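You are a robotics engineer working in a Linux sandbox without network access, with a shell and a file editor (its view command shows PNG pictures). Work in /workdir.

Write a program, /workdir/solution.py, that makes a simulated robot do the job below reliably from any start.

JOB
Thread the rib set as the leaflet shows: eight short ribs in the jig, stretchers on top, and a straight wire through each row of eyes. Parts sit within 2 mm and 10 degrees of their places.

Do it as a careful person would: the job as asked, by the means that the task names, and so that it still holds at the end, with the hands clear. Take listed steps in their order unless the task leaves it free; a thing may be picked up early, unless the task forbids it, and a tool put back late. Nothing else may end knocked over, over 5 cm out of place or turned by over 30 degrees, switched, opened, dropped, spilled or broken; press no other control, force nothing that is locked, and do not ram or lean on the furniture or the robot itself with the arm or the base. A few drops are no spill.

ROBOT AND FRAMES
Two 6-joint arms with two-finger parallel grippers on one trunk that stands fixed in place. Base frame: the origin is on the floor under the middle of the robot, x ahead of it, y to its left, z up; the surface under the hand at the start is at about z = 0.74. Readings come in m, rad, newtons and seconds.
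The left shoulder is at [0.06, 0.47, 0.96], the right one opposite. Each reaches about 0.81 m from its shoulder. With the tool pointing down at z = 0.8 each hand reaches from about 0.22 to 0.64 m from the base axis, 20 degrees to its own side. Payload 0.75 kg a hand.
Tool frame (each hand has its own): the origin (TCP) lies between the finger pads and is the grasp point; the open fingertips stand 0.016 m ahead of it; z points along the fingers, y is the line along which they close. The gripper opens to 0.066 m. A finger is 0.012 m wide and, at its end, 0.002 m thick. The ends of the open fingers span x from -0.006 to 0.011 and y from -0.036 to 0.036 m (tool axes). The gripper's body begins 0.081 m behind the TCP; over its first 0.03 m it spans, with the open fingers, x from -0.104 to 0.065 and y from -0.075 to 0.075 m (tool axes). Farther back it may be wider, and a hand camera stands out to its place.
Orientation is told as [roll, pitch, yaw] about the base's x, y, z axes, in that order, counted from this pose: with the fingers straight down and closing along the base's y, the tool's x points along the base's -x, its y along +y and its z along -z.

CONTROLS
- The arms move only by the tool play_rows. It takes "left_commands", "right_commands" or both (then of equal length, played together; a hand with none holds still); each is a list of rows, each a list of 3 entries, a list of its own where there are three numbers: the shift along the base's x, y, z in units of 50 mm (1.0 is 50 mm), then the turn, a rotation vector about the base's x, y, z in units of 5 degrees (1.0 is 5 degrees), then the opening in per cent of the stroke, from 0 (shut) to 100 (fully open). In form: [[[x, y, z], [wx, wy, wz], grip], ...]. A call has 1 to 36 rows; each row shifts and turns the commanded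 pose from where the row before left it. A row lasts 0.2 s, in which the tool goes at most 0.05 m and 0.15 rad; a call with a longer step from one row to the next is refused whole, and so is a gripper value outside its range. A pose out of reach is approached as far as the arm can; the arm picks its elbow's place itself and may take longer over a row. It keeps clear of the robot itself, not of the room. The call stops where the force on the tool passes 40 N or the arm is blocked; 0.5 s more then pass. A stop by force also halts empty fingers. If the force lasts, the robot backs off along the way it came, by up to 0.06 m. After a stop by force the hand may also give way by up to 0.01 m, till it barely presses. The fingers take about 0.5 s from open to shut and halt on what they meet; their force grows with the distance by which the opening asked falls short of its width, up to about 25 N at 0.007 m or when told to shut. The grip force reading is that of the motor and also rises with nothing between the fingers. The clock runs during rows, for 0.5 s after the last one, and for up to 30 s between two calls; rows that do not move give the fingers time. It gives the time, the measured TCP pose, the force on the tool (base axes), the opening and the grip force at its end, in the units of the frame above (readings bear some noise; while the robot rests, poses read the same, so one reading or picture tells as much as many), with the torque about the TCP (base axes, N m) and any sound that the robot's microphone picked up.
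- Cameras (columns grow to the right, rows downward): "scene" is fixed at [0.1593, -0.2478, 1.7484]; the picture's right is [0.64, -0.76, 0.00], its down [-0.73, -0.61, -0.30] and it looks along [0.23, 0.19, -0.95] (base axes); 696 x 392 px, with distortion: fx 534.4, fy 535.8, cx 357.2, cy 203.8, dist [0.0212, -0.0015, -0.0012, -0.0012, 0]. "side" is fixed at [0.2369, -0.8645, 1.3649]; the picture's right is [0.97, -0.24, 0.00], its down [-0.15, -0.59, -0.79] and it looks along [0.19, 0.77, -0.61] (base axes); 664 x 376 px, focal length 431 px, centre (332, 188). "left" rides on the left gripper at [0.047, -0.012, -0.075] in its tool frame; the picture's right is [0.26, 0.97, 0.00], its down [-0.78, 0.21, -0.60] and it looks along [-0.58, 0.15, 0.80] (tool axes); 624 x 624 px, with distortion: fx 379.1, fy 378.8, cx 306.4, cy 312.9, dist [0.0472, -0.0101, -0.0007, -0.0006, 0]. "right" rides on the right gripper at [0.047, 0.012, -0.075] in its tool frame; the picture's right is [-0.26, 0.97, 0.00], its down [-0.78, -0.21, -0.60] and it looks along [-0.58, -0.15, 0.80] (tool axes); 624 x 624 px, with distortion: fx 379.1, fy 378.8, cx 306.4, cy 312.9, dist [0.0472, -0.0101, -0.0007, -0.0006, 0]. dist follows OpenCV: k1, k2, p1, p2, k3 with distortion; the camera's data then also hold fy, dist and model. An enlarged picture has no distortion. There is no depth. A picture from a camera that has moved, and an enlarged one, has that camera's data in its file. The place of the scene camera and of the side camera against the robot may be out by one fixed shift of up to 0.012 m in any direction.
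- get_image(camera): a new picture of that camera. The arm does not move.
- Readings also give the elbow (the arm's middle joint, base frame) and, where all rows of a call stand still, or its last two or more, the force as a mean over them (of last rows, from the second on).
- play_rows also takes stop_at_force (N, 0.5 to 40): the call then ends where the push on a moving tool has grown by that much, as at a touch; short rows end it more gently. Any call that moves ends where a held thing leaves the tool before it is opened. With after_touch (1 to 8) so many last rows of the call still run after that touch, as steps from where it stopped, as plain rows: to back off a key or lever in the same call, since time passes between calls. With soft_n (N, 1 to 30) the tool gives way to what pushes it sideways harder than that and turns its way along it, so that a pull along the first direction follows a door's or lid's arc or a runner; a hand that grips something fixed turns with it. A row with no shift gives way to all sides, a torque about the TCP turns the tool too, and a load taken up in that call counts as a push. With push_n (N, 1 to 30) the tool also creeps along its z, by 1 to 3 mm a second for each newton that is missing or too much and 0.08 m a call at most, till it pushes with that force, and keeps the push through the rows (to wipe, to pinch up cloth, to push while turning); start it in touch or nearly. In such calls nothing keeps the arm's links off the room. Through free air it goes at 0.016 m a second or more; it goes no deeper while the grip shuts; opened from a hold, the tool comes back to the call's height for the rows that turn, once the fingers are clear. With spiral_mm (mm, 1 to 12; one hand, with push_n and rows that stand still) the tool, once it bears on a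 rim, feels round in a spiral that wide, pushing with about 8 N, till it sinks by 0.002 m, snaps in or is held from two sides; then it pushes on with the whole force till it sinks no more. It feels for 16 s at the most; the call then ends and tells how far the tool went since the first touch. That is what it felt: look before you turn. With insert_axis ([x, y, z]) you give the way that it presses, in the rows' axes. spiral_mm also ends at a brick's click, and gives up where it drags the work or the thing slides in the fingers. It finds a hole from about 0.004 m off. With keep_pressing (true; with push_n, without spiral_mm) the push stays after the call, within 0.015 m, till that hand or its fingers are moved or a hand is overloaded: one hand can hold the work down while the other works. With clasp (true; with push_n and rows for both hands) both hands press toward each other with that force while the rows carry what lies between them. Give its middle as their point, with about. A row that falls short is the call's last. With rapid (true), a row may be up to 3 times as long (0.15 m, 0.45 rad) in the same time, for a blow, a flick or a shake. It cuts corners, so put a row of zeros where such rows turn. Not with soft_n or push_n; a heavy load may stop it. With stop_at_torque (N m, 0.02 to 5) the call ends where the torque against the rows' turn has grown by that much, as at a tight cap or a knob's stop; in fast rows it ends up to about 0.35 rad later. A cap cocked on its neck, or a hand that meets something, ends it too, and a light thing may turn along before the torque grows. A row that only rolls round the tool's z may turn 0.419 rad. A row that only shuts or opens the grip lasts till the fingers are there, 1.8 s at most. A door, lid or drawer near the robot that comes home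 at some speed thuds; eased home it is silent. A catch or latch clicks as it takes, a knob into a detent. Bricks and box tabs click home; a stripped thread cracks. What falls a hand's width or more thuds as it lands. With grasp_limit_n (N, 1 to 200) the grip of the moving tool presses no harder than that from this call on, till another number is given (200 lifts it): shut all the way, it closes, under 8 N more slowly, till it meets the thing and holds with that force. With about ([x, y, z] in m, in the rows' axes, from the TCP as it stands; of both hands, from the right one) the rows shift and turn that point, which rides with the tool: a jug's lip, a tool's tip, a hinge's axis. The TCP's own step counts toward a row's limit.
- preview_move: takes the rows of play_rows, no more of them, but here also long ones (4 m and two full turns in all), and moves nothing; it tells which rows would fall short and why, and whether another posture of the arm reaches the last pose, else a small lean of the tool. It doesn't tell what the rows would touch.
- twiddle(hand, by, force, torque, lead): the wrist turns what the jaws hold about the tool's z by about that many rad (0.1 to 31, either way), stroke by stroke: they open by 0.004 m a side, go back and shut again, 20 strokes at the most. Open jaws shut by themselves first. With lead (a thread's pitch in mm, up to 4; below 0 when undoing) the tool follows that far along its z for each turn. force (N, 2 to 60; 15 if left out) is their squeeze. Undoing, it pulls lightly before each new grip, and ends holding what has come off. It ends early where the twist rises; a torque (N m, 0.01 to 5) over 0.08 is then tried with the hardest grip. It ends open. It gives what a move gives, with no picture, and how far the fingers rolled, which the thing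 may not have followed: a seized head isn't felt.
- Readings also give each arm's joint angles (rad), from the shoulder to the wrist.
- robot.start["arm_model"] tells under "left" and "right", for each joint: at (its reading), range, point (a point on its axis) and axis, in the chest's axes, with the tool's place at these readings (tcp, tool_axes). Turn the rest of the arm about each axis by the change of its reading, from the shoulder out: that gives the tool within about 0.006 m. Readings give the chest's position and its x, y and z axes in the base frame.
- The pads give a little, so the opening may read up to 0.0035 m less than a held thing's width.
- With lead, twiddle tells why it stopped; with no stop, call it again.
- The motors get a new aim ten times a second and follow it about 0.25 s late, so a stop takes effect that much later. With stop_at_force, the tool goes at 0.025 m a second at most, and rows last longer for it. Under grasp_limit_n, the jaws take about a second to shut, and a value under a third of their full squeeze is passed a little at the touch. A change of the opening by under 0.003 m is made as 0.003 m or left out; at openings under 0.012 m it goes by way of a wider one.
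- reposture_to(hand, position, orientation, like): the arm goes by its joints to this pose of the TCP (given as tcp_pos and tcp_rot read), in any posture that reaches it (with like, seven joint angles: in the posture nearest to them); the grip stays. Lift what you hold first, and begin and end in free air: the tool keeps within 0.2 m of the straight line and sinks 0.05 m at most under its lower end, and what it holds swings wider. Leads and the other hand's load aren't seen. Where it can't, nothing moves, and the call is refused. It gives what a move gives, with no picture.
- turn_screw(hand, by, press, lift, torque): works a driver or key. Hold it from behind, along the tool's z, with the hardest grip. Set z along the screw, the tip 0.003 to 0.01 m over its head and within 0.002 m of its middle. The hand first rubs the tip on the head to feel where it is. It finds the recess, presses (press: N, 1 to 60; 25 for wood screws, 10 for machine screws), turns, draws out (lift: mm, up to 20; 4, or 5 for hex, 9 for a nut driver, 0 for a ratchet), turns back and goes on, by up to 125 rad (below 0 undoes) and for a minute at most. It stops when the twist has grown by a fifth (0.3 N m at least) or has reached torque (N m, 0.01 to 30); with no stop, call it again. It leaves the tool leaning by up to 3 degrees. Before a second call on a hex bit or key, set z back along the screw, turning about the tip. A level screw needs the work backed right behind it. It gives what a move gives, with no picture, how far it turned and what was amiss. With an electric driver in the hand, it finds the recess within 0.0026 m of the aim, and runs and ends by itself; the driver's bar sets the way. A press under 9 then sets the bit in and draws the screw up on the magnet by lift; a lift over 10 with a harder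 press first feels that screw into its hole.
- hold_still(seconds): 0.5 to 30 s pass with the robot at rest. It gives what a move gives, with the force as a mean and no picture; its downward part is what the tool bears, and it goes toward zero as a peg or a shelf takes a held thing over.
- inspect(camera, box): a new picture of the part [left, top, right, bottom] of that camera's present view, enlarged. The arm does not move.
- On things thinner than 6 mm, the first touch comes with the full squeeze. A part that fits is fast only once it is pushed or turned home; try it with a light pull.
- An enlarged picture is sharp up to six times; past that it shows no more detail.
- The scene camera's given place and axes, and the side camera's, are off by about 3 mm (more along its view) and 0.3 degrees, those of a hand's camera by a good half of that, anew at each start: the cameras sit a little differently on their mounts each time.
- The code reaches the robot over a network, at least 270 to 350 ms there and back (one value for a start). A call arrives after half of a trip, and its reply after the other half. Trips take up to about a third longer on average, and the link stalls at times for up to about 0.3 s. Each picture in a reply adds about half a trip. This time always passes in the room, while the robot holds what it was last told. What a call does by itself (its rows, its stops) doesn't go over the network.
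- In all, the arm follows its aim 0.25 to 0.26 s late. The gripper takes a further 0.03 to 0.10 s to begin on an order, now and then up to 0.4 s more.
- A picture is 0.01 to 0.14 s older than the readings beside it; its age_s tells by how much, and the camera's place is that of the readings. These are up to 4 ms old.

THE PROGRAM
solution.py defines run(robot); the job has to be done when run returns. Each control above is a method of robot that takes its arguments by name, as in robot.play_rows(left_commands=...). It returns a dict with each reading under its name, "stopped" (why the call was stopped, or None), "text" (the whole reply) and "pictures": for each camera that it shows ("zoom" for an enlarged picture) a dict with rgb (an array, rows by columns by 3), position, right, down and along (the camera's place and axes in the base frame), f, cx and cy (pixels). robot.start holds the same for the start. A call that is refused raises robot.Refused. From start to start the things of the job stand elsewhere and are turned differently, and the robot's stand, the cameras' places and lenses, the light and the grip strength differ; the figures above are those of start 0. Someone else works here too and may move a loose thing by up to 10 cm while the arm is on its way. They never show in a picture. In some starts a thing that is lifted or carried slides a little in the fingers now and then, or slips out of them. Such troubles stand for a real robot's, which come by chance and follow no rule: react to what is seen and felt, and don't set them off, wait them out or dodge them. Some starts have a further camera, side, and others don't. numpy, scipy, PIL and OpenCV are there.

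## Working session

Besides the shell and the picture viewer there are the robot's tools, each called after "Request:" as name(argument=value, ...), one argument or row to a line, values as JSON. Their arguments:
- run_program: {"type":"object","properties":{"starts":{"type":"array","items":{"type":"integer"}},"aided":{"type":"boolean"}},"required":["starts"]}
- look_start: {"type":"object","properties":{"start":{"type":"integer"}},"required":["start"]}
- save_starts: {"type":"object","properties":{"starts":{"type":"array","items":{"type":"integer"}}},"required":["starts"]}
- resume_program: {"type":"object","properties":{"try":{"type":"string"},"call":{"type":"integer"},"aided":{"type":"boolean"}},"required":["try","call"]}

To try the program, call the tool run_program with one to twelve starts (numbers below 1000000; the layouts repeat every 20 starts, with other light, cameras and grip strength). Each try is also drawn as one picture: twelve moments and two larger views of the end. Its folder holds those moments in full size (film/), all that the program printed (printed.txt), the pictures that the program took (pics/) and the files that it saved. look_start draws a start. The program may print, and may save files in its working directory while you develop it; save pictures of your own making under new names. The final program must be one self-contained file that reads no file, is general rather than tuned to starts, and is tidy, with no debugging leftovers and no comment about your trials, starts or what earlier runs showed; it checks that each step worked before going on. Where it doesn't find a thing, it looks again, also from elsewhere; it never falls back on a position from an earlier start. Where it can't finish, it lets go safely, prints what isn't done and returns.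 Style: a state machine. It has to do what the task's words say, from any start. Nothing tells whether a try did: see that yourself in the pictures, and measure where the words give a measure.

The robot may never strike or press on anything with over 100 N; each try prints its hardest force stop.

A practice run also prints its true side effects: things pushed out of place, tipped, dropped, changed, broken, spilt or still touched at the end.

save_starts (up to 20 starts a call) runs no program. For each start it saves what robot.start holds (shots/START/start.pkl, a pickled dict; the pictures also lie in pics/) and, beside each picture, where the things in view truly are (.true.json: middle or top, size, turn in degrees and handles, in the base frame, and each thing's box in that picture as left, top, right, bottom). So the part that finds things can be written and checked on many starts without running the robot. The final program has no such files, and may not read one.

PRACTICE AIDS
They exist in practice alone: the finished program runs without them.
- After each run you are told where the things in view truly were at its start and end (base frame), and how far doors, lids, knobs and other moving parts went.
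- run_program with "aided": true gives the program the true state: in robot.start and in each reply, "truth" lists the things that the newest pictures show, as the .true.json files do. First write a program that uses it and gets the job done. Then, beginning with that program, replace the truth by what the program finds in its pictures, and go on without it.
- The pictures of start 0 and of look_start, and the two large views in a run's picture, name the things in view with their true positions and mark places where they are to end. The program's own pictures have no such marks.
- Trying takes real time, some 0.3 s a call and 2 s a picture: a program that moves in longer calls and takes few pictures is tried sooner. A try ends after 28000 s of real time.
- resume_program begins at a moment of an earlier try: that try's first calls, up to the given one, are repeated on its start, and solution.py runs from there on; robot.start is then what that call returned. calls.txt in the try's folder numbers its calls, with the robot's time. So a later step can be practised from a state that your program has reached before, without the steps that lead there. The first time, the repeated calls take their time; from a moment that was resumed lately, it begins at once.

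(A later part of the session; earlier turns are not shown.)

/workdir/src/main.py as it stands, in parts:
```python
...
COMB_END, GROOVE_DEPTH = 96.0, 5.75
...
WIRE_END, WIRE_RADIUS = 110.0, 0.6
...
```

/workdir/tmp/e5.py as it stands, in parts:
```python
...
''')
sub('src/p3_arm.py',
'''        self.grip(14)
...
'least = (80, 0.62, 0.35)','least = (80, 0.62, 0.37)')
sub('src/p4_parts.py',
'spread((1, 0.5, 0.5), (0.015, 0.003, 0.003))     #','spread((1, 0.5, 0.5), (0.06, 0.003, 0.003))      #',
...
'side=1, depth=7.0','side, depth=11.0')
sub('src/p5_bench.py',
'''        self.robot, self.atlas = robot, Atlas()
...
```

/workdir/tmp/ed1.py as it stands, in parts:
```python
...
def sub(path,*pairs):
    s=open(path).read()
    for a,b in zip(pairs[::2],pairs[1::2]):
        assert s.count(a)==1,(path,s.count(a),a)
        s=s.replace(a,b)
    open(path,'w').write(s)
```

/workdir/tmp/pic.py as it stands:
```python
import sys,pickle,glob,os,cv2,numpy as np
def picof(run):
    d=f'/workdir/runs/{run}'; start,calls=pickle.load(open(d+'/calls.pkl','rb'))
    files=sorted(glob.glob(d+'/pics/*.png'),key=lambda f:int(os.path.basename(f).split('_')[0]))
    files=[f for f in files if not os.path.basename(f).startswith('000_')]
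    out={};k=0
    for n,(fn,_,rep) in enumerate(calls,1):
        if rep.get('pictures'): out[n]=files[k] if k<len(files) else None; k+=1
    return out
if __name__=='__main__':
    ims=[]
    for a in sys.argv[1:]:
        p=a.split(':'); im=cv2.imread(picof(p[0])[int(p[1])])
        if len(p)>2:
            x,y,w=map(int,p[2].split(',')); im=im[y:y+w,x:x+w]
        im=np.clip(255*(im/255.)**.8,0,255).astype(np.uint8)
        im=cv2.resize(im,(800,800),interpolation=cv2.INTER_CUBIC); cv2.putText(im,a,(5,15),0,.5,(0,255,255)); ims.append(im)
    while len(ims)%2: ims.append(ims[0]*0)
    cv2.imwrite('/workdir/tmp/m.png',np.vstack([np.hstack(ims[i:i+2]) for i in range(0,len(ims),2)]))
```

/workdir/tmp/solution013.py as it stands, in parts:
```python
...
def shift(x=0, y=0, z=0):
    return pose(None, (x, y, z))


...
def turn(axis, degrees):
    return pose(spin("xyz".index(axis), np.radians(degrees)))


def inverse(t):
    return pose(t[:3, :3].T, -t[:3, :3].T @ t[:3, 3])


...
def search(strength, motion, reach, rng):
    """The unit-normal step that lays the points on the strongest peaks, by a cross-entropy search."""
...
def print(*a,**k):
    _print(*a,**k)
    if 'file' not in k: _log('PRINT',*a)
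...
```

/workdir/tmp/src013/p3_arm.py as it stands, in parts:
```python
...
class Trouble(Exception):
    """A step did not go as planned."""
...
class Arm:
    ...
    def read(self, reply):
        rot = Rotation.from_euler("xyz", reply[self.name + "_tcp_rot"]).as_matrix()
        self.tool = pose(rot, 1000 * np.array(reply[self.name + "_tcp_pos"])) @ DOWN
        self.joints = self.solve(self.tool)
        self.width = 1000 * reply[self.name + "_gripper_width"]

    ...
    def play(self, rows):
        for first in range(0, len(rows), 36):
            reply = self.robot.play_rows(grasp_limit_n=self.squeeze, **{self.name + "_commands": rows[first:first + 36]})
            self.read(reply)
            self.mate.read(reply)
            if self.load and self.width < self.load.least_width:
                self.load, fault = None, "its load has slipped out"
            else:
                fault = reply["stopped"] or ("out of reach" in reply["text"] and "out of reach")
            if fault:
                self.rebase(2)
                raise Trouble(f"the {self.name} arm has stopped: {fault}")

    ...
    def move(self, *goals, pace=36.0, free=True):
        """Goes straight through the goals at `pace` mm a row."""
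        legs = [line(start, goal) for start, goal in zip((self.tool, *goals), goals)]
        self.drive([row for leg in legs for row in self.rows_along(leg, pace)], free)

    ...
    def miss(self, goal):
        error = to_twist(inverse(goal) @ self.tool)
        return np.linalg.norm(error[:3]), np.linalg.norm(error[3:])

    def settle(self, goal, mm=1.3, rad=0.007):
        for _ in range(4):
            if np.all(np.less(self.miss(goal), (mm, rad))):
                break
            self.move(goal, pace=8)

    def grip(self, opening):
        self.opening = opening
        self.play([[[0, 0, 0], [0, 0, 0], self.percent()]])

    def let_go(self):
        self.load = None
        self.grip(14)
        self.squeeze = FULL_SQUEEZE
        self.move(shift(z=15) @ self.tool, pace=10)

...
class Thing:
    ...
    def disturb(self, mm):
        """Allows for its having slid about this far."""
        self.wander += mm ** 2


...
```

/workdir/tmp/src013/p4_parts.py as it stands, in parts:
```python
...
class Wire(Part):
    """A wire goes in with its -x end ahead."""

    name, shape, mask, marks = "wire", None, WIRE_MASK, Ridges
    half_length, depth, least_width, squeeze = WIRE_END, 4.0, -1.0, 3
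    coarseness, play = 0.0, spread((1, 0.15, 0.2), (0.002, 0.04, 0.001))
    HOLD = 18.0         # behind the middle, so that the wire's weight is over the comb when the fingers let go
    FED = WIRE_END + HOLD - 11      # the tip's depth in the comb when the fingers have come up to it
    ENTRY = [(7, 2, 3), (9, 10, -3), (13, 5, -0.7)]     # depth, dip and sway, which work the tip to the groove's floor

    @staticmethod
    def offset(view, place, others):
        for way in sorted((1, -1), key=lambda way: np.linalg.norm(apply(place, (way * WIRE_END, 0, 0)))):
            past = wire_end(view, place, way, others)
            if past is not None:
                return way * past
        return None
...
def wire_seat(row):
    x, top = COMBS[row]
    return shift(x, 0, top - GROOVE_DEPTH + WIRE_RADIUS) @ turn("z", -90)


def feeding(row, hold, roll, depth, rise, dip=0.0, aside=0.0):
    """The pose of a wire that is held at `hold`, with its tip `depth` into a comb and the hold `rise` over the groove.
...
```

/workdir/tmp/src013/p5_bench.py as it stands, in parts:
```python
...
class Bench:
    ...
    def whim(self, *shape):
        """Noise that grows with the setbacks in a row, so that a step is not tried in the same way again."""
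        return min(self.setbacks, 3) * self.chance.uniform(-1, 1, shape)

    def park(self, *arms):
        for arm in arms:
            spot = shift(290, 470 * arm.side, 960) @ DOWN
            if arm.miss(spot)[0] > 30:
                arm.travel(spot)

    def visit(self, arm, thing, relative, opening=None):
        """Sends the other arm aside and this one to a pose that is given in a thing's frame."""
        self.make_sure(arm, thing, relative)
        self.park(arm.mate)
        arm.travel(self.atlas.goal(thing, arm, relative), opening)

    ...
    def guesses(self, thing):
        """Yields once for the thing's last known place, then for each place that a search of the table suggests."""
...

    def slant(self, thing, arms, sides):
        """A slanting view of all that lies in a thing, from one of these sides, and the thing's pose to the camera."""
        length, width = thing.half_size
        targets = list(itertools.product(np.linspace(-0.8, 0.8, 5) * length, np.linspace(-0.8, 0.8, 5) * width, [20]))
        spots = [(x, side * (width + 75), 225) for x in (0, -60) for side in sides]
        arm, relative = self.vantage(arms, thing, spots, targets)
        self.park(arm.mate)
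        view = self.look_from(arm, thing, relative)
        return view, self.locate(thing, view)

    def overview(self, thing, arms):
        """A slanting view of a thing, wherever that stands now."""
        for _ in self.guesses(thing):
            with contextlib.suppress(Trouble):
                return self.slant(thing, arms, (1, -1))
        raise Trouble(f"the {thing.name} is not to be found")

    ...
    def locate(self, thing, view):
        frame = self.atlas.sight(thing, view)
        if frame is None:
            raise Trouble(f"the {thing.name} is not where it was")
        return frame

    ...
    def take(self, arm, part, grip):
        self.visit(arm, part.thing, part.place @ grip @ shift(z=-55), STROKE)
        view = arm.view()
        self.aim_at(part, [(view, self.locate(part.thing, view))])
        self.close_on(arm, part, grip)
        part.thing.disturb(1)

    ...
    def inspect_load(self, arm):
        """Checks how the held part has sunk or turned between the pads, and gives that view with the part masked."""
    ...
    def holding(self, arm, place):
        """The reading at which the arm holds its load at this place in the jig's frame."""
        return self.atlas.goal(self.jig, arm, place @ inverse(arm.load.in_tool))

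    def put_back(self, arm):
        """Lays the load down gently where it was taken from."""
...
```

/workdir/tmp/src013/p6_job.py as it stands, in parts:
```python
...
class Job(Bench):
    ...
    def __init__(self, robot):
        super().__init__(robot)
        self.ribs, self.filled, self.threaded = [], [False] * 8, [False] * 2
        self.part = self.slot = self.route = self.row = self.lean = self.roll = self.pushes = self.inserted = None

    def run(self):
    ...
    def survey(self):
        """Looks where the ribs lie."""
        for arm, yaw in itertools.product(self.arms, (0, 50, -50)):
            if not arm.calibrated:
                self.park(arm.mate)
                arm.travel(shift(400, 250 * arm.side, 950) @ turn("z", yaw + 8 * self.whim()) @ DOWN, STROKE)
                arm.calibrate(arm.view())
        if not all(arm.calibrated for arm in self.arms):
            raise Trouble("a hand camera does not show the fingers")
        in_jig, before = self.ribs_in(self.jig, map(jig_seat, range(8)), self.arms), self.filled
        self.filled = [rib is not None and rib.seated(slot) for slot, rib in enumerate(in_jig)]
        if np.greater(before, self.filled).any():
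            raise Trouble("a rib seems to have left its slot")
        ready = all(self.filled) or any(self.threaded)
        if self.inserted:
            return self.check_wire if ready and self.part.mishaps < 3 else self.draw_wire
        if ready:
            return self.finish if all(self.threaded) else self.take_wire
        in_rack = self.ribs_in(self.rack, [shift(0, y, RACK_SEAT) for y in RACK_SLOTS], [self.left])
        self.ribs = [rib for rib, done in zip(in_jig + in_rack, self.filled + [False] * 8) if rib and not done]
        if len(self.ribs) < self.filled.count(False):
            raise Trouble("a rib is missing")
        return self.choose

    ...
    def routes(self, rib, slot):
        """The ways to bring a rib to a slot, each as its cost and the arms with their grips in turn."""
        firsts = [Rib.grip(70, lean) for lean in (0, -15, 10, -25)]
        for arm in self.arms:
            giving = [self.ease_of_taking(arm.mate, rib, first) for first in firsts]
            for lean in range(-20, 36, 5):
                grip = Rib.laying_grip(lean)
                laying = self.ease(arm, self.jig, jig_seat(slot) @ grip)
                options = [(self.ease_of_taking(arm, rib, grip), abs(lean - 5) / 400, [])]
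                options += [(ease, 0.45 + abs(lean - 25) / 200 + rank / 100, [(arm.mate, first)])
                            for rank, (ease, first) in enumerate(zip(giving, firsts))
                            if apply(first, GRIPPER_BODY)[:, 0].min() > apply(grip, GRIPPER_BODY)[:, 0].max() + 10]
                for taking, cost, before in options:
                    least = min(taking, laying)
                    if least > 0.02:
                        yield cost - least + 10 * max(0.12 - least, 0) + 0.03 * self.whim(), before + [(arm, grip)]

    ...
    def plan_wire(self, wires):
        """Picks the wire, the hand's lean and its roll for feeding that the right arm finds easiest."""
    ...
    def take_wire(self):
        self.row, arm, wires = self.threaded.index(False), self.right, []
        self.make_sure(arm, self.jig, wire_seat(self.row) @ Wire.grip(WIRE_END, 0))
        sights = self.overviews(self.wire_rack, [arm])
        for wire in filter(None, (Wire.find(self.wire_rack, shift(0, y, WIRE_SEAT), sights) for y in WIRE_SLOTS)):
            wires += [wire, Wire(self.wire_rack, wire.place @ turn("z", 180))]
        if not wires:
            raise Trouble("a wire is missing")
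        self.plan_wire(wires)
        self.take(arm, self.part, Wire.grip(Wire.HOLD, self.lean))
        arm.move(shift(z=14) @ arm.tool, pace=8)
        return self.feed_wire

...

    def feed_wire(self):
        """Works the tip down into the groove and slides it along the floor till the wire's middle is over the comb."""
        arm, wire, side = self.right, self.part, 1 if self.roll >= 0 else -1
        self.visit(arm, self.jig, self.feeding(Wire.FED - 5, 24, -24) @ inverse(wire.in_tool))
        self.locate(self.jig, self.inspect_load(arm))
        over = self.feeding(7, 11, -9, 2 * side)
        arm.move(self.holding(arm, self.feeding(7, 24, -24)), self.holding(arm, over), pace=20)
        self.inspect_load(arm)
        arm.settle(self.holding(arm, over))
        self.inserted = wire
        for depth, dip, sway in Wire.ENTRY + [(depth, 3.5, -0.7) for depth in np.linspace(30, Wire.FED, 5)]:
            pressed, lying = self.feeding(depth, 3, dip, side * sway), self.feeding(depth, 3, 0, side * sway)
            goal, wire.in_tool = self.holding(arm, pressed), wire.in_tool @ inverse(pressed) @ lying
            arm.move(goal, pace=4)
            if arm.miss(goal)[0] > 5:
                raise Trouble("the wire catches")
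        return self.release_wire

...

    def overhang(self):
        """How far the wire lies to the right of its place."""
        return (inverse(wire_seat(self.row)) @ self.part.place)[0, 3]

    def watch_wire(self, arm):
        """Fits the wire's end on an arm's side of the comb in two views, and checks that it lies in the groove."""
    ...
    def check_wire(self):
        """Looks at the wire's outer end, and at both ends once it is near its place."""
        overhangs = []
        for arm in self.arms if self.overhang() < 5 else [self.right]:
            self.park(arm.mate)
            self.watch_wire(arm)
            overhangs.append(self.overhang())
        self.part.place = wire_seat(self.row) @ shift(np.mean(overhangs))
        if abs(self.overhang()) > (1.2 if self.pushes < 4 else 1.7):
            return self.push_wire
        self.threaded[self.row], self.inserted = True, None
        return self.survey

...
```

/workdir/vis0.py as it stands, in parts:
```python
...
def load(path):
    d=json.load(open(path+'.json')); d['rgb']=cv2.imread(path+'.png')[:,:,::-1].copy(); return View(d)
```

```bash
cd /workdir; sed -n '1330,1440p' runs/013_start36/log.txt | grep "TRUTH\|STATE\|PRINT\|move r" | cut -c1-150 | tail -22;  sed -n '1800,2000p' runs/013_start36/log.txt | grep "TRUTH s\|SEATED . F\|STATE\|PRINT" | cut -c1-150 | head -20; echo 46; sed -n '165,290p' runs/013_start46/log.txt | grep -v "sight\|rows\|bands\|gap" | cut -c1-170 | head -70; python3 tmp/pic.py 013_start36:384 013_start46:31 013_start46:35 013_start46:42
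```

```text
 338  918.5 STATE draw_wire slot 7 [('r', -65, 25)] real 1178
 343  934.2   move r at [ 545. -131.  774.] miss [-0.66 -0.15 0.17 |0.2 -5.9 -1.1] q [0.53 0.87 1.22 0.34 0.76 1.84]
 346  940.8     TRUTH straight wire [ 545. -102.  762.] 90.0 [220.   1.   1.]
 346  940.8   move r at [ 545. -217.  775.] miss [0.29 0.19 0.63 |-3.1 -1.7 -0.2] q [0.38 0.75 1.46 0.43 0.69 1.61]
 348  943.6   move r at [ 544. -216.  790.] miss [0.64 0.60 -0.31 |1.0 2.5 3.3] q [0.38 0.72 1.45 0.42 0.73 1.63]
 352  957.5 STATE draw_wire slot 7 [('r', -65, 25)] real 1225
 356  965.3   move r at [ 545. -130.  774.] miss [-0.25 -0.04 0.44 |1.1 0.7 -3.2] q [0.53 0.87 1.22 0.35 0.76 1.84]
 358  967.4     TRUTH short black rib [406. -92. 767.] -90.0 [  4. 283.  12.]
 358  967.4     TRUTH short black rib [406. -51. 779.] -89.0 [  4. 283.  12.]
 358  967.4 STATE withdraw_wire slot 7 [('r', -65, 25)] real 1240
 359  973.2     TRUTH short black rib [407. -54. 772.] -88.0 [  4. 283.  12.]
 359  973.2     TRUTH straight wire [ 545. -231.  764.] 90.0 [220.   1.   1.]
 359  973.2   move r at [ 545. -258.  775.] miss [-0.02 0.13 0.01 |-0.9 -4.1 -1.1] q [0.31 0.72 1.53 0.44 0.69 1.52]
 360  981.3     TRUTH straight wire [ 411. -337.  792.] -111.0 [220.   1.   1.]
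 361  982.3     TRUTH straight wire [ 412. -337.  789.] -111.0 [220.   1.   1.]
 407 1138.6   SEATED 5 False [ 0.03 -6.14  6.82 -0.04 -2.14  2.94]
 411 1153.3 STATE choose slot 5 [('r', -66, 5)] real 1448
 411 1153.3 STATE take_rib slot 5 [('l', -65, 20)] real 1448
 418 1168.7     TRUTH short black rib [408. -54. 786.] -87.0 [  4. 283.  12.]
 418 1168.7 STATE lay_rib slot 5 [('l', -65, 20)] real 1473
 419 1171.1     TRUTH short black rib [406. -48. 796.] -89.0 [  4. 283.  12.]
 426 1180.5 STATE check_rib slot 5 [('l', -65, 20)] real 1495
 431 1200.7 STATE survey slot 5 [('l', -65, 20)] real 1519
46
  22   78.1 STATE lay_rib slot 0 [('l', -65, 30)] real 95
  22   78.1   doubt l jig 3.3
  23   82.0     TRUTH short black rib [459. -34. 791.] -89.0 [  4. 283.  12.]
  23   82.0   travel l at [395. -35. 794.] miss [0.04 3.45 3.58 |-7.7 0.3 2.5] q [-1.13  0.96  1.01  0.53  1.01 -1.39]
  24   82.0   fit RIB n 46 share 0.96 weak 0.94 [0.00 0.57 1.20 |60.1 -7.8 3.2] sd [1.00 0.34 1.72 |19.1 17.5 3.7]
  24   82.0   load in jig [-113.28   80.16   46.98  136.72   81.33   46.92] roll 0.5
  24   82.0   fit 98 n 71 share 0.96 weak 0.93 [-1.71 -0.19 0.62 |-6.1 3.6 -5.1] sd [0.16 0.23 0.63 |2.0 4.5 1.8]
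  25   84.2     TRUTH short black rib [458. -39. 782.] -90.0 [  4. 283.  12.]
  25   84.2   move l at [394. -39. 785.] miss [-3.24 -1.26 -1.44 |5.8 -0.6 -2.6] q [-1.13  0.97  1.01  0.53  0.97 -1.4 ]
  26   85.7     TRUTH short black rib [457. -37. 777.] -90.0 [  4. 283.  12.]
  26   85.7   move l at [393. -37. 781.] miss [-0.33 0.46 1.59 |1.8 1.4 -2.6] q [-1.13  0.97  1.02  0.53  0.97 -1.41]
  27   86.9     TRUTH short black rib [457. -37. 780.] -90.0 [  4. 283.  12.]
  27   86.9   move l at [394. -37. 783.] miss [-1.67 0.68 -0.65 |-4.2 -2.5 -2.5] q [-1.13  0.97  1.01  0.54  0.98 -1.41]
  28   88.2     TRUTH short black rib [456. -39. 779.] -90.0 [  4. 283.  12.]
  28   88.2   move l at [393. -39. 783.] miss [-0.65 -1.30 -0.46 |6.8 0.4 -2.6] q [-1.13  0.97  1.02  0.53  0.96 -1.41]
  29   89.5   move l at [393. -38. 783.] miss [-0.48 -0.39 -0.35 |2.7 0.5 -0.9] q [-1.13  0.97  1.02  0.53  0.97 -1.4 ]
  30   91.9     TRUTH short black rib [458. -40. 768.] -91.0 [  4. 283.  12.]
  30   91.9   move l at [394. -39. 770.] miss [-2.33 -0.92 -0.70 |3.7 -0.3 4.3] q [-1.13  1.    1.01  0.54  0.95 -1.41]
  31   91.9   fit RIB n 22 share 0.95 weak 0.93 [-0.00 0.14 0.63 |83.1 -5.5 -4.8] sd [1.00 0.45 1.86 |20.0 18.6 5.5]
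  31   91.9   load in jig [-113.3    76.66   23.17  136.69   74.12   23.19] roll -0.1
  31   91.9   fit 98 n 289 share 0.88 weak 0.78 [0.30 0.12 -0.29 |-1.3 1.5 0.5] sd [0.05 0.11 0.26 |1.0 1.9 0.8]
  31   91.9   DOWN 0 False [ 1.42 -0.6   1.92  1.41 -2.97  2.26]
  32   94.3   move l at [394. -38. 782.] miss [-1.35 -0.61 -0.26 |2.8 -2.1 -1.0] q [-1.13  0.98  1.01  0.54  0.97 -1.41]
  33   95.5   move l at [393. -38. 782.] miss [-0.78 -0.31 -0.46 |2.4 -0.1 -2.0] q [-1.13  0.97  1.01  0.53  0.97 -1.41]
  34   98.0     TRUTH short black rib [458. -40. 773.] -91.0 [  4. 283.  12.]
  34   98.0   move l at [394. -39. 776.] miss [-4.99 -1.84 -6.24 |2.5 -6.1 -1.9] q [-1.13  0.99  1.    0.54  0.97 -1.42]
  35   98.0   fit RIB n 31 share 0.96 weak 0.93 [0.00 -0.50 0.35 |77.7 4.2 -14.7] sd [1.00 0.41 1.69 |19.7 17.7 4.8]
  35   98.0   load in jig [-113.49   76.13   29.42  136.48   72.75   30.99] roll -0.2
  35   98.0   fit 98 n 227 share 0.90 weak 0.65 [0.29 -0.01 -0.27 |-0.4 0.7 2.8] sd [0.06 0.10 0.27 |1.0 2.0 0.7]
  35   98.0   DOWN 0 False [ 1.44 -0.83  8.17  1.41 -4.21  9.59]
  36  100.2     TRUTH short black rib [457. -39. 777.] -89.0 [  4. 283.  12.]
  36  100.2   move l at [393. -40. 781.] miss [-0.33 -2.06 0.22 |0.3 -5.1 -0.9] q [-1.13  0.99  0.98  0.54  0.99 -1.42]
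  37  101.4   move l at [393. -41. 781.] miss [-0.23 -2.87 -0.48 |7.7 -3.1 -0.1] q [-1.13  0.99  0.99  0.53  0.98 -1.42]
  38  102.7   move l at [393. -40. 782.] miss [-0.94 -1.61 -1.51 |7.7 -3.1 -0.1] q [-1.13  0.98  1.    0.54  0.98 -1.42]
  39  103.9   move l at [393. -39. 782.] miss [-0.30 -1.17 -0.73 |9.7 -1.1 -0.1] q [-1.13  0.98  1.    0.53  0.98 -1.42]
  40  105.1   move l at [393. -38. 782.] miss [-0.32 -0.37 -0.75 |-0.2 -0.1 -1.9] q [-1.13  0.98  1.    0.53  0.99 -1.42]
  41  107.6     TRUTH short black rib [457. -39. 771.] -90.0 [  4. 283.  12.]
  41  107.6   move l at [394. -40. 776.] miss [-5.11 -1.95 -7.24 |1.5 -5.2 -4.5] q [-1.13  1.    0.99  0.54  0.98 -1.43]
  42  107.6   fit RIB n 30 share 0.92 weak 0.84 [0.00 -0.25 0.17 |67.4 2.1 -9.0] sd [1.00 0.43 1.63 |19.9 17.4 5.2]
  42  107.6   load in jig [-113.83   75.63   30.07  136.16   74.39   31.43] roll -0.2
  42  107.6   fit 98 n 227 share 0.88 weak 0.68 [0.02 -0.38 -0.00 |0.3 1.4 0.1] sd [0.06 0.10 0.27 |1.0 1.9 0.7]
  42  107.6   DOWN 0 False [ 1.11 -1.09  8.63  1.11 -2.19  9.89]
  43  109.5     TRUTH short black rib [457. -38. 765.] -90.0 [  4. 283.  12.]
  44  111.2   move l at [393. -40. 785.] miss [0.04 0.79 -0.51 |-1.4 1.9 -2.7] q [-1.13  0.98  1.    0.53  0.99 -1.43]
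  44  111.2 STATE check_rib slot 0 [('l', -65, 30)] real 151
  45  118.1   travel l at [438.   6. 902.] miss [0.25 0.71 -0.87 |0.1 5.4 -1.3] q [-0.86  0.67  1.13 -0.11  0.97  1.79]
  46  118.1   fit 98 n 351 share 0.79 weak 0.72 [-0.05 0.13 0.09 |0.1 -1.3 -0.3] sd [0.07 0.08 0.07 |1.2 0.9 0.8]
  47  125.0   travel l at [289. 470. 960.] miss [1.40 -0.20 -0.10 |2.0 0.0 5.0] q [ 0.   -0.37  2.29 -0.    1.23  0.01]
  48  131.2   travel r at [ 438. -237.  900.] miss [-0.81 -0.61 0.83 |-5.2 -2.0 3.4] q [ 0.46  0.22  1.89  0.31  0.74 -2.31]
  49  131.2   fit 98 n 347 share 0.73 weak 0.68 [-0.67 0.31 -0.12 |0.7 0.2 -0.6] sd [0.08 0.08 0.07 |1.3 1.0 0.8]
  49  131.2   fit RIB n 201 share 0.91 weak 0.78 [-0.00 -0.07 0.02 |-203.3 -1.8 2.3] sd [1.00 0.05 0.07 |21.3 1.0 0.9]
  49  131.2   part rib [-115.     76.65   21.29  135.     77.26   21.68] roll -0.0
  49  131.2   ALONG True [-0.   76.93 21.47]
  49  131.2   SEATED 0 True [-0.   -0.31 -0.13 -0.    0.23  0.21]
  49  131.2 STATE choose slot 0 [('l', -65, 30)] real 172
  49  131.2 STATE take_rib slot 1 [('l', -65, 35)] real 172
  49  131.2   doubt l jig 1.4
  49  131.2   doubt l rib holder 1.8
  50  138.6   travel r at [ 290. -470.  960.] miss [0.20 -0.50 0.50 |3.0 0.0 1.0] q [ 0.   -0.37  2.29 -0.    1.22  0.  ]
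  51  142.4   travel l at [360. 160. 812.] miss [-0.42 1.54 0.93 |-3.4 -0.2 -1.7] q [-1.02  0.41  2.05  1.01  0.59 -1.89]
  52  142.4   fit 53 n 182 share 0.86 weak 0.31 [0.43 3.02 -0.25 |1.8 -2.3 -3.1] sd [0.18 0.21 0.14 |1.7 0.8 1.7]
  52  142.4   fit 53 n 181 share 0.86 weak 0.31 [0.44 2.95 -0.26 |1.2 -2.4 -3.7] sd [0.18 0.21 0.14 |1.7 0.8 1.7]
  52  142.4   fit RIB n 76 share 0.76 weak 0.51 [0.00 -0.28 -0.13 |46.8 -0.2 -1.0] sd [1.00 0.10 0.49 |13.2 3.0 0.9]
  52  142.4   part rib [-115.     12.03   19.98  135.     11.6    20.79] roll 0.0
  54  147.7   move l at [392. 163. 767.] miss [0.10 0.33 0.42 |1.9 2.5 -2.5] q [-0.95  0.56  1.99  1.17  0.51 -2.01]
  55  147.7   fit 53 n 144 share 0.72 weak 0.36 [-1.53 -0.79 0.51 |-3.3 7.4 -3.1] sd [0.08 0.24 0.12 |1.8 0.9 2.1]
  55  147.7   fit 53 n 149 share 0.60 weak 0.29 [-1.52 2.68 0.51 |-3.7 7.2 -3.6] sd [0.10 0.30 0.13 |2.2 1.0 2.7]
  55  147.7   fit RIB n 84 share 0.66 weak 0.38 [0.00 -0.96 -0.33 |56.0 0.5 -3.1] sd [1.00 0.12 0.48 |11.0 2.9 1.0]
  55  147.7   part rib [-115.     11.42   19.72  135.     10.21   20.38] roll 0.0
  56  149.8   move l at [390. 161. 768.] miss [0.16 -0.66 -0.06 |-4.4 1.4 -1.0] q [-0.95  0.56  1.99  1.15  0.51 -1.99]
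```

View /workdir/tmp/m.png

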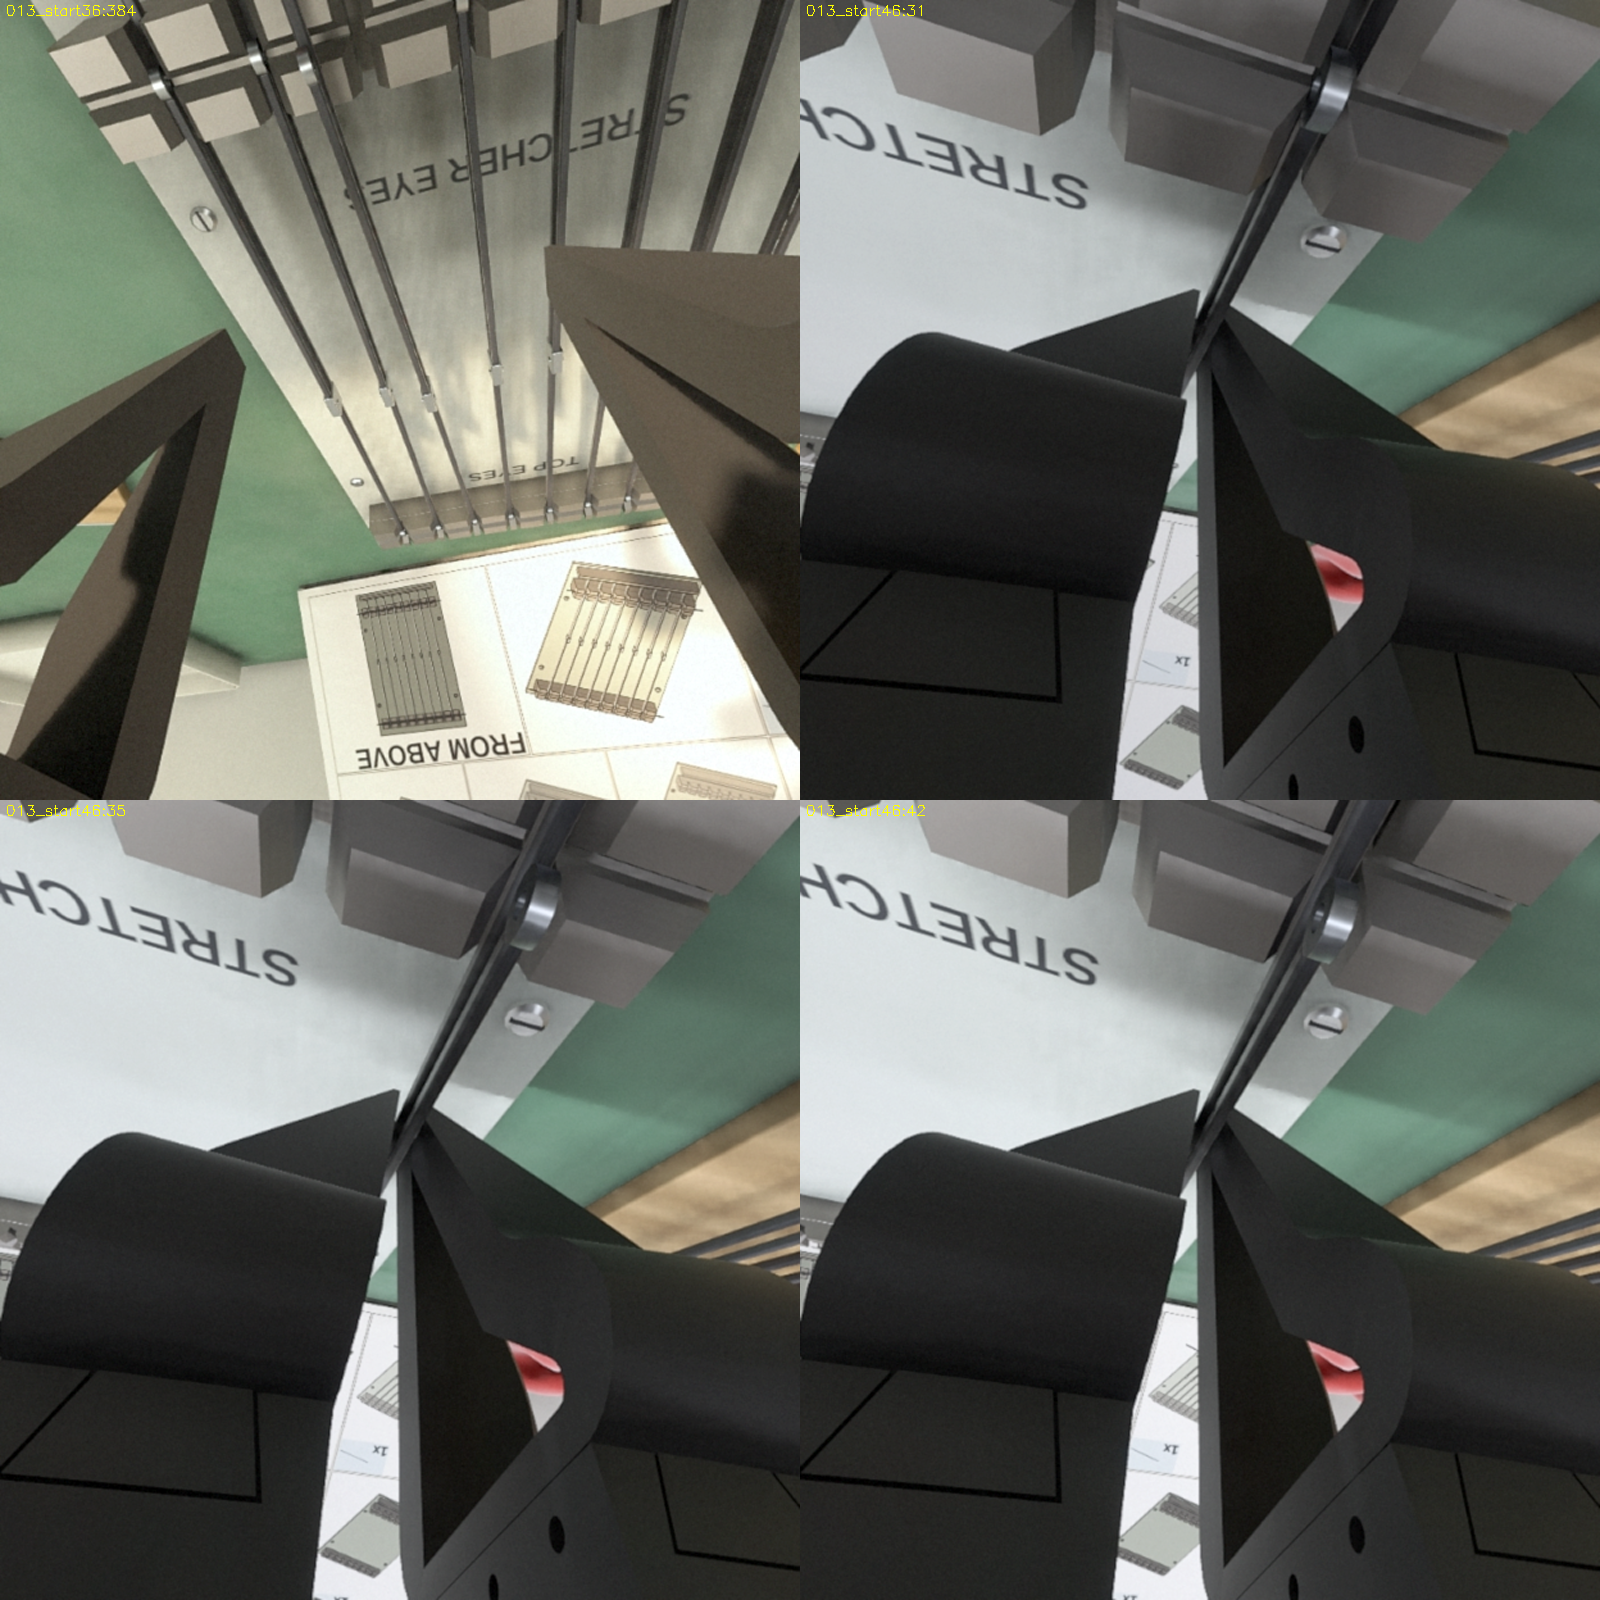

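```bash
cd /workdir; ls runs/014_start44/pics | grep png; python3 - <<'E'
import cv2,numpy as np,glob
fs=[f for f in sorted(glob.glob('runs/014_start44/pics/*right.png'))][-4:]
ims=[cv2.resize(cv2.imread(f)[0:300,130:430],(750,750),interpolation=cv2.INTER_CUBIC) for f in fs]
cv2.imwrite('tmp/m.png',np.vstack([np.hstack(ims[:2]),np.hstack(ims[2:])]))
E
```

```text
552_right.png
555_right.png
558_right.png
563_right.png
```

View /workdir/tmp/m.png

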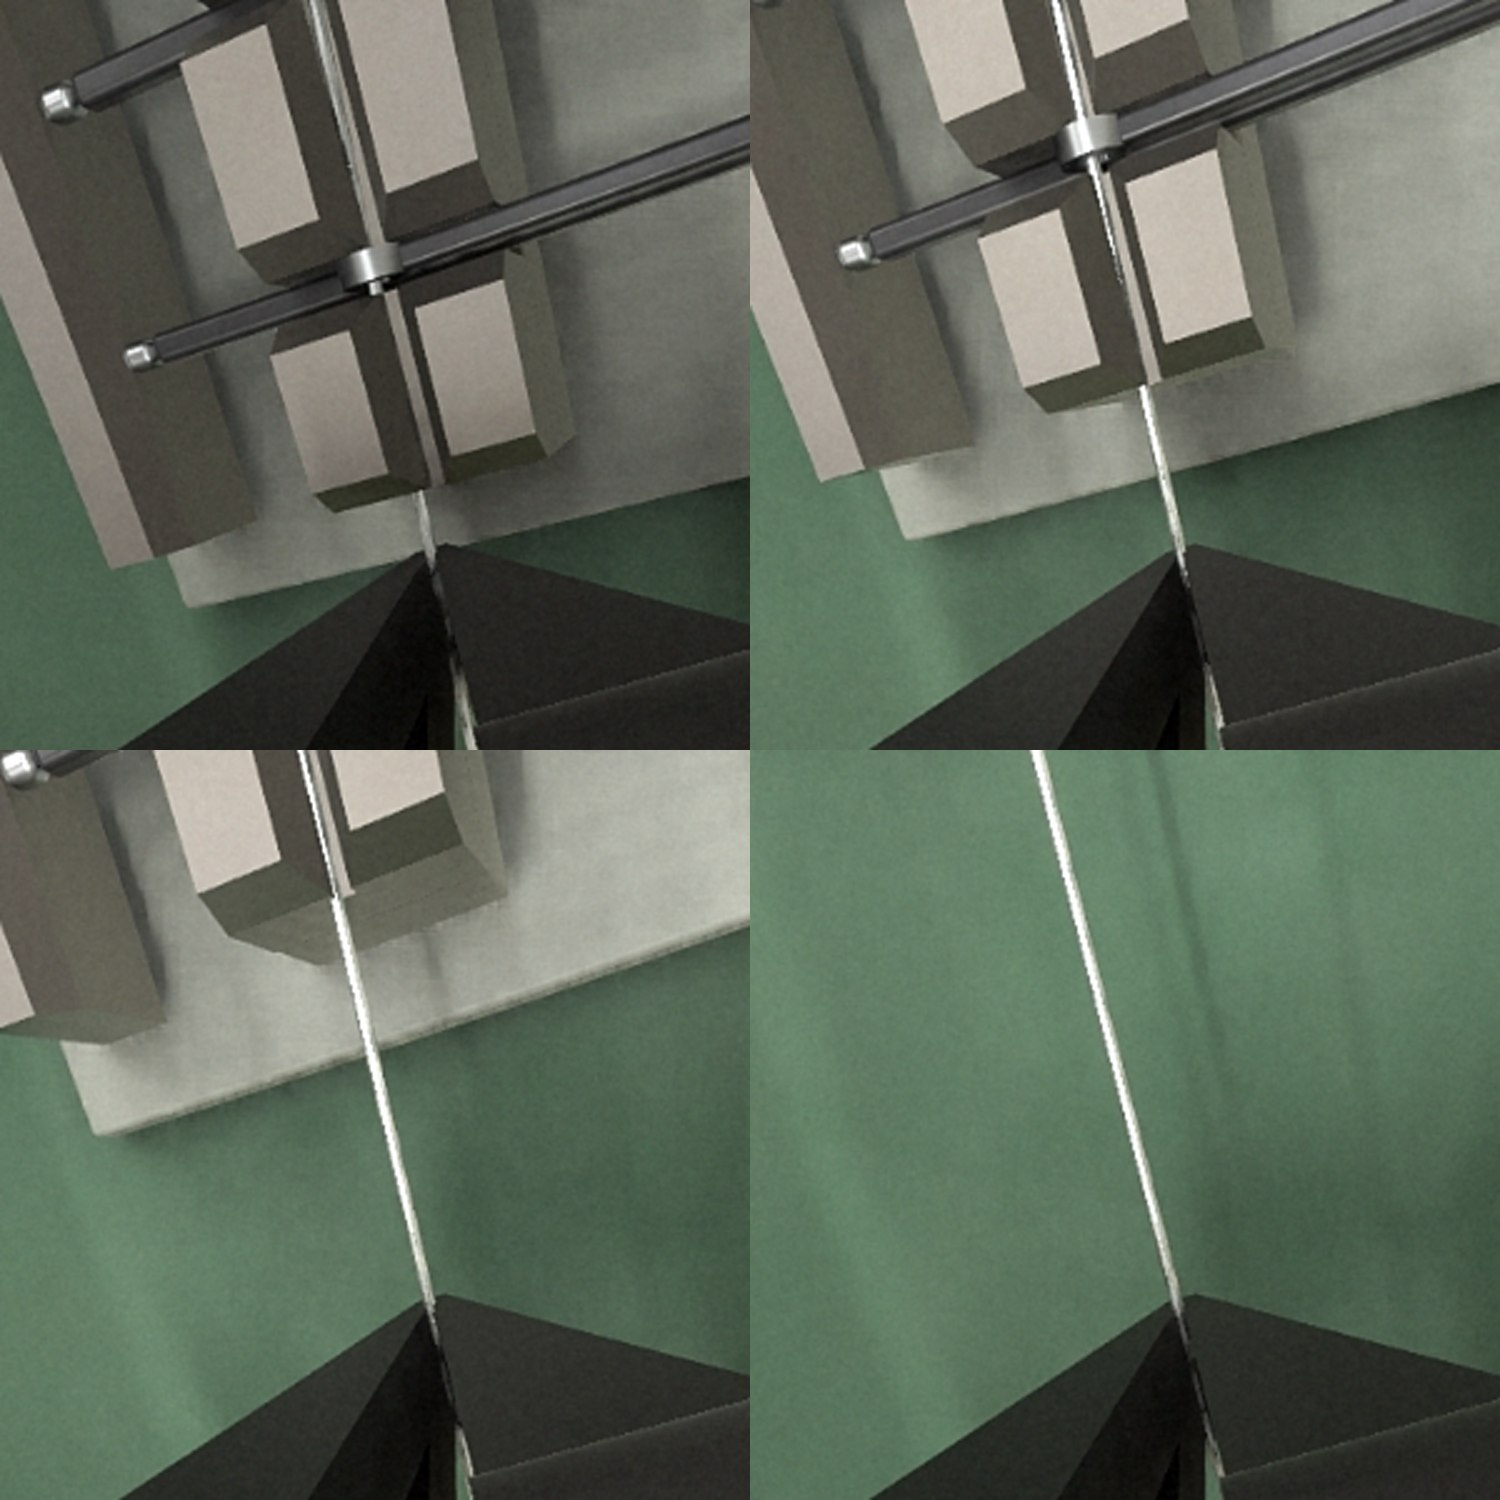

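```bash
cd /workdir; cat tmp/ed1.py | head -12; python3 - <<'E'
import glob,re,numpy as np
R=[]
for f in sorted(glob.glob('runs/01[23]_start*/log.txt')):
    last=None; st=''; nm=0
    for l in open(f):
        if ' STATE ' in l: st=l.split()[3]; nm=0
        m=re.search(r' move (.) at .*miss \[(.*)\|(.*)\] q \[(.*)\]',l)
        if m: last=(np.linalg.norm(np.array(m[2].split(),float)),np.array(m[4].split(),float)); nm+=1
        m=re.search(r'rows (.) 1 w ([\d.]+) ff ([\d.]+)',l)
        if m and float(m[2])<5 and st=='take_rib' and last: R.append((last[1][2],last[1][1],last[1][4],last[0],nm,f[5:16],m[1]))
R.sort()
for lo,hi in((0,.65),(.65,.8),(.8,1),(1,1.3),(1.3,3)):
    a=np.array([r[:5] for r in R if lo<=r[0]<hi]); 
    if len(a): print(lo,hi,len(a),'miss %.1f max %.1f moves %.1f'%(a[:,3].mean(),a[:,3].max(),a[:,4].mean()))
for r in R[:8]: print(np.round(r[:5],2),r[5:])
E
grep -c "STATE pass_rib" runs/01[23]_start*/log.txt | awk -F: '{s=s" "$2} END{print s}'
```

```text
import re
def sub(path,*pairs):
    s=open(path).read()
    for a,b in zip(pairs[::2],pairs[1::2]):
        assert s.count(a)==1,(path,s.count(a),a)
        s=s.replace(a,b)
    open(path,'w').write(s)
0 0.65 1 miss 0.8 max 0.8 moves 3.0
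0.65 0.8 7 miss 1.7 max 4.1 moves 4.0
0.8 1 11 miss 1.2 max 2.0 moves 3.7
1 1.3 20 miss 0.9 max 1.5 moves 2.8
1.3 3 150 miss 0.9 max 1.7 moves 1.9
[0.63 1.21 1.18 0.78 3.  ] ('012_start32', 'r')
[0.67 1.15 1.23 0.72 4.  ] ('012_start32', 'r')
[0.68 1.17 1.1  3.18 9.  ] ('013_start46', 'r')
[0.69 1.12 1.25 1.19 3.  ] ('013_start37', 'r')
[0.71 1.16 1.14 4.13 9.  ] ('012_start26', 'r')
[0.72 1.13 1.12 1.04 1.  ] ('013_start46', 'r')
[0.74 1.15 1.14 0.49 1.  ] ('013_start40', 'r')
[0.74 1.16 1.14 1.1  1.  ] ('013_start37', 'r')
 0 0 5 0 0 1 0 4 4 1 4 1 1 3 0 0 4 1 1 0 3 0 4 0
```

```bash
cd /workdir; python3 - <<'E'
exec(open('tmp/ed1.py').read())
sub('src/p3_arm.py',
'''            if self.load and self.width < self.load.least_width:
                self.load, fault = None, "its load has slipped out"
            else:
                fault = reply["stopped"] or ("out of reach" in reply["text"] and "out of reach")
''','''            fault = reply["stopped"] or ("out of reach" if "out of reach" in reply["text"] else "")
            if self.load and (self.width < self.load.least_width or "left the tool" in fault):
                self.load, fault = None, f"the {self.load.name} has slipped out"
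''')
sub('src/p4_parts.py',
'''    ENTRY = [''','''    PULLING_SQUEEZE = 10            # firmer than for feeding, in which the wire has to pivot between the pads
    ENTRY = [''')
sub('src/p5_bench.py',
'''    def slant(self, thing, arms, sides):''','''    def slant(self, thing, arms, sides, along=0):''',
'''[(x, side * (width + 75), 225) for x in (0, -60)''','''[(along + x, side * (width + 75), 225) for x in (0, -60)''',
'''        for _ in self.guesses(thing):
            with contextlib.suppress(Trouble):
                return self.slant(thing, arms, (1, -1))''','''        for _, along in zip(self.guesses(thing), (0, 40, -40, 70, -70)):
            with contextlib.suppress(Trouble):
                return self.slant(thing, arms, (1, -1), along)''')
sub('src/p6_job.py',
'''        self.part = self.slot = self.route = self.row = self.lean = self.roll = self.pushes = self.inserted = None
''','''        self.part = self.slot = self.route = self.row = self.berth = self.lean = self.roll = self.pushes = None
        self.inserted = self.fed = False        # whether the wire in work is in its comb, and went in as it should
''',
'''            return self.check_wire if ready and self.part.mishaps < 3 else self.draw_wire
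''','''            return self.check_wire if ready and self.fed and self.part.mishaps < 3 else self.draw_wire
''',
'''yield cost - least + 10 * max(0.12 - least, 0) + 0.03 * self.whim(), before + [(arm, grip)]''',
'''yield cost - 3 * least + 8 * max(0.12 - least, 0) + 0.06 * self.whim(), before + [(arm, grip)]''',
'''        self.plan_wire(wires)
        self.take(''','''        self.plan_wire(wires)
        self.berth = self.part.place
        self.take(''')
s=open('src/p6_job.py').read()
a=s.index('    def feed_wire(self):'); b=s.index('    def overhang(self):')
s=s[:a]+'''    def slide(self, depth, place, pace):
        """Moves the held wire to a pose in which its tip is this deep in the comb, and tells whether it ran freely."""
        arm, goal = self.right, self.holding(self.right, place)
        arm.move(goal, pace=pace)
        self.part.place = wire_seat(self.row) @ shift(WIRE_END + COMB_END - depth)
        return arm.miss(goal)[0] < 5

    def feed_wire(self):
        """Works the tip down into the groove and slides it along the floor till the wire's middle is over the comb."""
        arm, wire, side = self.right, self.part, 1 if self.roll >= 0 else -1
        self.visit(arm, self.jig, self.feeding(Wire.FED - 5, 24, -24) @ inverse(wire.in_tool))
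        self.locate(self.jig, self.inspect_load(arm))
        over = self.feeding(7, 11, -9, 2 * side)
        arm.move(self.holding(arm, self.feeding(7, 24, -24)), self.holding(arm, over), pace=20)
        self.inspect_load(arm)
        arm.settle(self.holding(arm, over))
        self.inserted, self.fed, wire.thing, wire.place = True, False, self.jig, over
        for depth, dip, sway in Wire.ENTRY + [(depth, 3.5, -0.7) for depth in np.linspace(30, Wire.FED, 5)]:
            pressed, lying = self.feeding(depth, 3, dip, side * sway), self.feeding(depth, 3, 0, side * sway)
            if not self.slide(depth, pressed, 4):
                raise Trouble("the wire catches")
            wire.in_tool = wire.in_tool @ inverse(pressed) @ lying
        return self.release_wire

    def release_wire(self):
        self.jig.disturb(0.5)
        self.fed, self.pushes, self.part.mishaps = True, 0, 0
        self.right.let_go()
        return self.check_wire

    def draw_wire(self):
        """Takes hold again, well clear of the comb, of a wire that has to come out; far in, it takes two pulls."""
        arm = self.right
        self.park(arm.mate)
        with contextlib.suppress(Trouble):
            self.watch_wire(arm)
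        hold = np.clip(COMB_END + 45 - self.overhang(), Wire.HOLD, WIRE_END - 4)
        self.take(arm, self.part, turn("x", self.roll) @ Wire.grip(hold, self.lean))
        if hold < 58:
            return self.withdraw_wire
        self.pull(Wire.FED - 5)
        arm.let_go()
        return self.draw_wire

    def withdraw_wire(self):
        """Pulls the held wire out of the comb and lays it back, for a fresh grip."""
        self.pull(-10)
        self.inserted, self.part.thing, self.part.place = False, self.wire_rack, self.berth
        self.put_back(self.right)
        return self.survey

    def pull(self, last):
        """Pulls the held wire back till its tip is at this depth.  One that binds is let go, if it will stay."""
        first, self.fed, self.right.squeeze = WIRE_END + COMB_END - self.overhang(), False, Wire.PULLING_SQUEEZE
        for depth in np.linspace(first, last, int(abs(first - last) // 18) + 2)[1:]:
            if not self.slide(depth, self.feeding(depth, 4 - depth / 60), 6):
                self.jig.disturb(3)
                if depth > 50:
                    self.right.let_go()
                raise Trouble("the wire binds")

'''+s[b:]
s=s.replace("self.threaded[self.row], self.inserted = True, None","self.threaded[self.row], self.inserted = True, False")
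open('src/p6_job.py','w').write(s)
E
cat sim.py | head -80
```

```text
"""Kinematic dry run (no vision): checks plans and paths on all layouts."""
from dv import *
import main
def truth(n):
    out={}
    for cam in ('scene','left','right','side'):
        if not os.path.exists(f'shots/{n}/pics/000_{cam}.true.json'): continue
        t=json.load(open(f'shots/{n}/pics/000_{cam}.true.json')); L=t if isinstance(t,list) else t.get('things',t)
        for x in L: out[x['name']]=x
    return out
VAN=Bench.vantage; WW=Job.watch_wire; ARC=Arm.arc; TIMED=Arm.timed
class Rob:
    class Refused(Exception): pass
    def __init__(s,start): s.start=start; s.rows=0
def setup(n,moves={}):
    start=pickle.load(open(f'shots/{n}/start.pkl','rb')); T=truth(n); rob=Rob(start); job=Job(rob); notes=[]
    for th,nm in zip((job.jig,job.rack,job.wire_rack),('threading jig','long rib holder','wire holder')):
        x=T.get(nm) or dict(centre=np.array(T['threading jig']['centre'])+[0,-.3,0],yaw=-90); d=moves.get(th.name,(0,0,0))
        th.rest=shift(x['centre'][0]*1e3+d[0],x['centre'][1]*1e3+d[1],TABLE)@turn('z',d[2]+x['yaw']+(90 if th is not job.wire_rack else 0)); th.wander=100
    job.ribs=[Rib(job.rack,shift(0,y,RACK_SEAT)@turn('z',180*(k in(2,5)))) for k,y in enumerate(RACK_SLOTS)]
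    worst={'room':9,'low':999}
    def drive(s,rows,free):
        rob.rows+=len(rows); s.tool=s._end; s.joints=s.solve(s.tool)
    def tm(s,tools,pace):
        p=TIMED(s,tools,pace); s._end=tools[-1]; rm=s.room(*tools); worst['room']=min(worst['room'],rm); rm<-.03 and notes.append(('ROOM',np.round(min(map(s.solve,tools),key=lambda q:s.room(s.chain(q)[0])),2))); worst['dq']=max(worst.get('dq',0),np.abs(np.diff(p,axis=0)).max()); return p
    def arc(s,g):
        r=ARC(s,g)
        if len(r)>30: notes.append('via')
        return r
    Arm.timed=tm; Arm.drive=drive; Arm.arc=arc
    def grip(s,o): s.opening=o; s.width=max(o,1.8)
    Arm.grip=grip; Arm.view=lambda s,p=None:type('V',(),dict(arm=s,joints=s.joints,place=s.tool@s.mount,hidden=[]))()
    def sight(s,t,v): s.add(t,v.arm,v.joints,t.rest,spread(.2,.002)); return inverse(v.place)@t.rest
    Atlas.sight=sight; Part.fit=lambda *a:1; Rib.find=Wire.find=classmethod(lambda c,t,s,v:c(t,s)); Part.fit_along=lambda *a:True; Bench.inspect_load=lambda s,a:a.view()
    Bench.guesses=lambda s,t:iter([1])
    def van(s,arms,thing,spots,targets):
        arm,rel=VAN(s,arms,thing,spots,targets); c=(rel@arm.mount)[:3,3]
        k=int(np.argmin([np.linalg.norm(c-p) for p in spots]))
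        x='%s%s%d:%.2f/%.2f'%(arm.name[0],thing.name[0],k,s.ease(arm,thing,rel),arm.sees(rel,targets).mean())
        if x not in notes: notes.append(x)
        return arm,rel
    Bench.vantage=van
    def ww(s,arm):
        try: WW(s,arm)
        except AttributeError: pass
        if s.overhang()<5: s.part.place=wire_seat(s.row)
        return True
    Job.watch_wire=ww
    return job,rob,notes,worst
def dry(n,moves={}):
    job,rob,notes,worst=setup(n,moves); nm='survey'
    try:
        job.overviews(job.jig,job.arms); job.overviews(job.rack,[job.left])
        state=job.choose; job.survey=lambda:(job.finish if all(job.threaded) else job.take_wire)
        while state:
            nm=state.__name__; state=state()
            if nm=='pass_rib': notes.append('H')
    except Trouble as e: notes.append((nm,str(e)))
    print(n,moves or '','rows',rob.rows,'room %.2f dq %.2f'%(worst['room'],worst['dq']),*notes,flush=True)
if __name__=='__main__':
    for n in map(int,sys.argv[1:]): dry(n)
```

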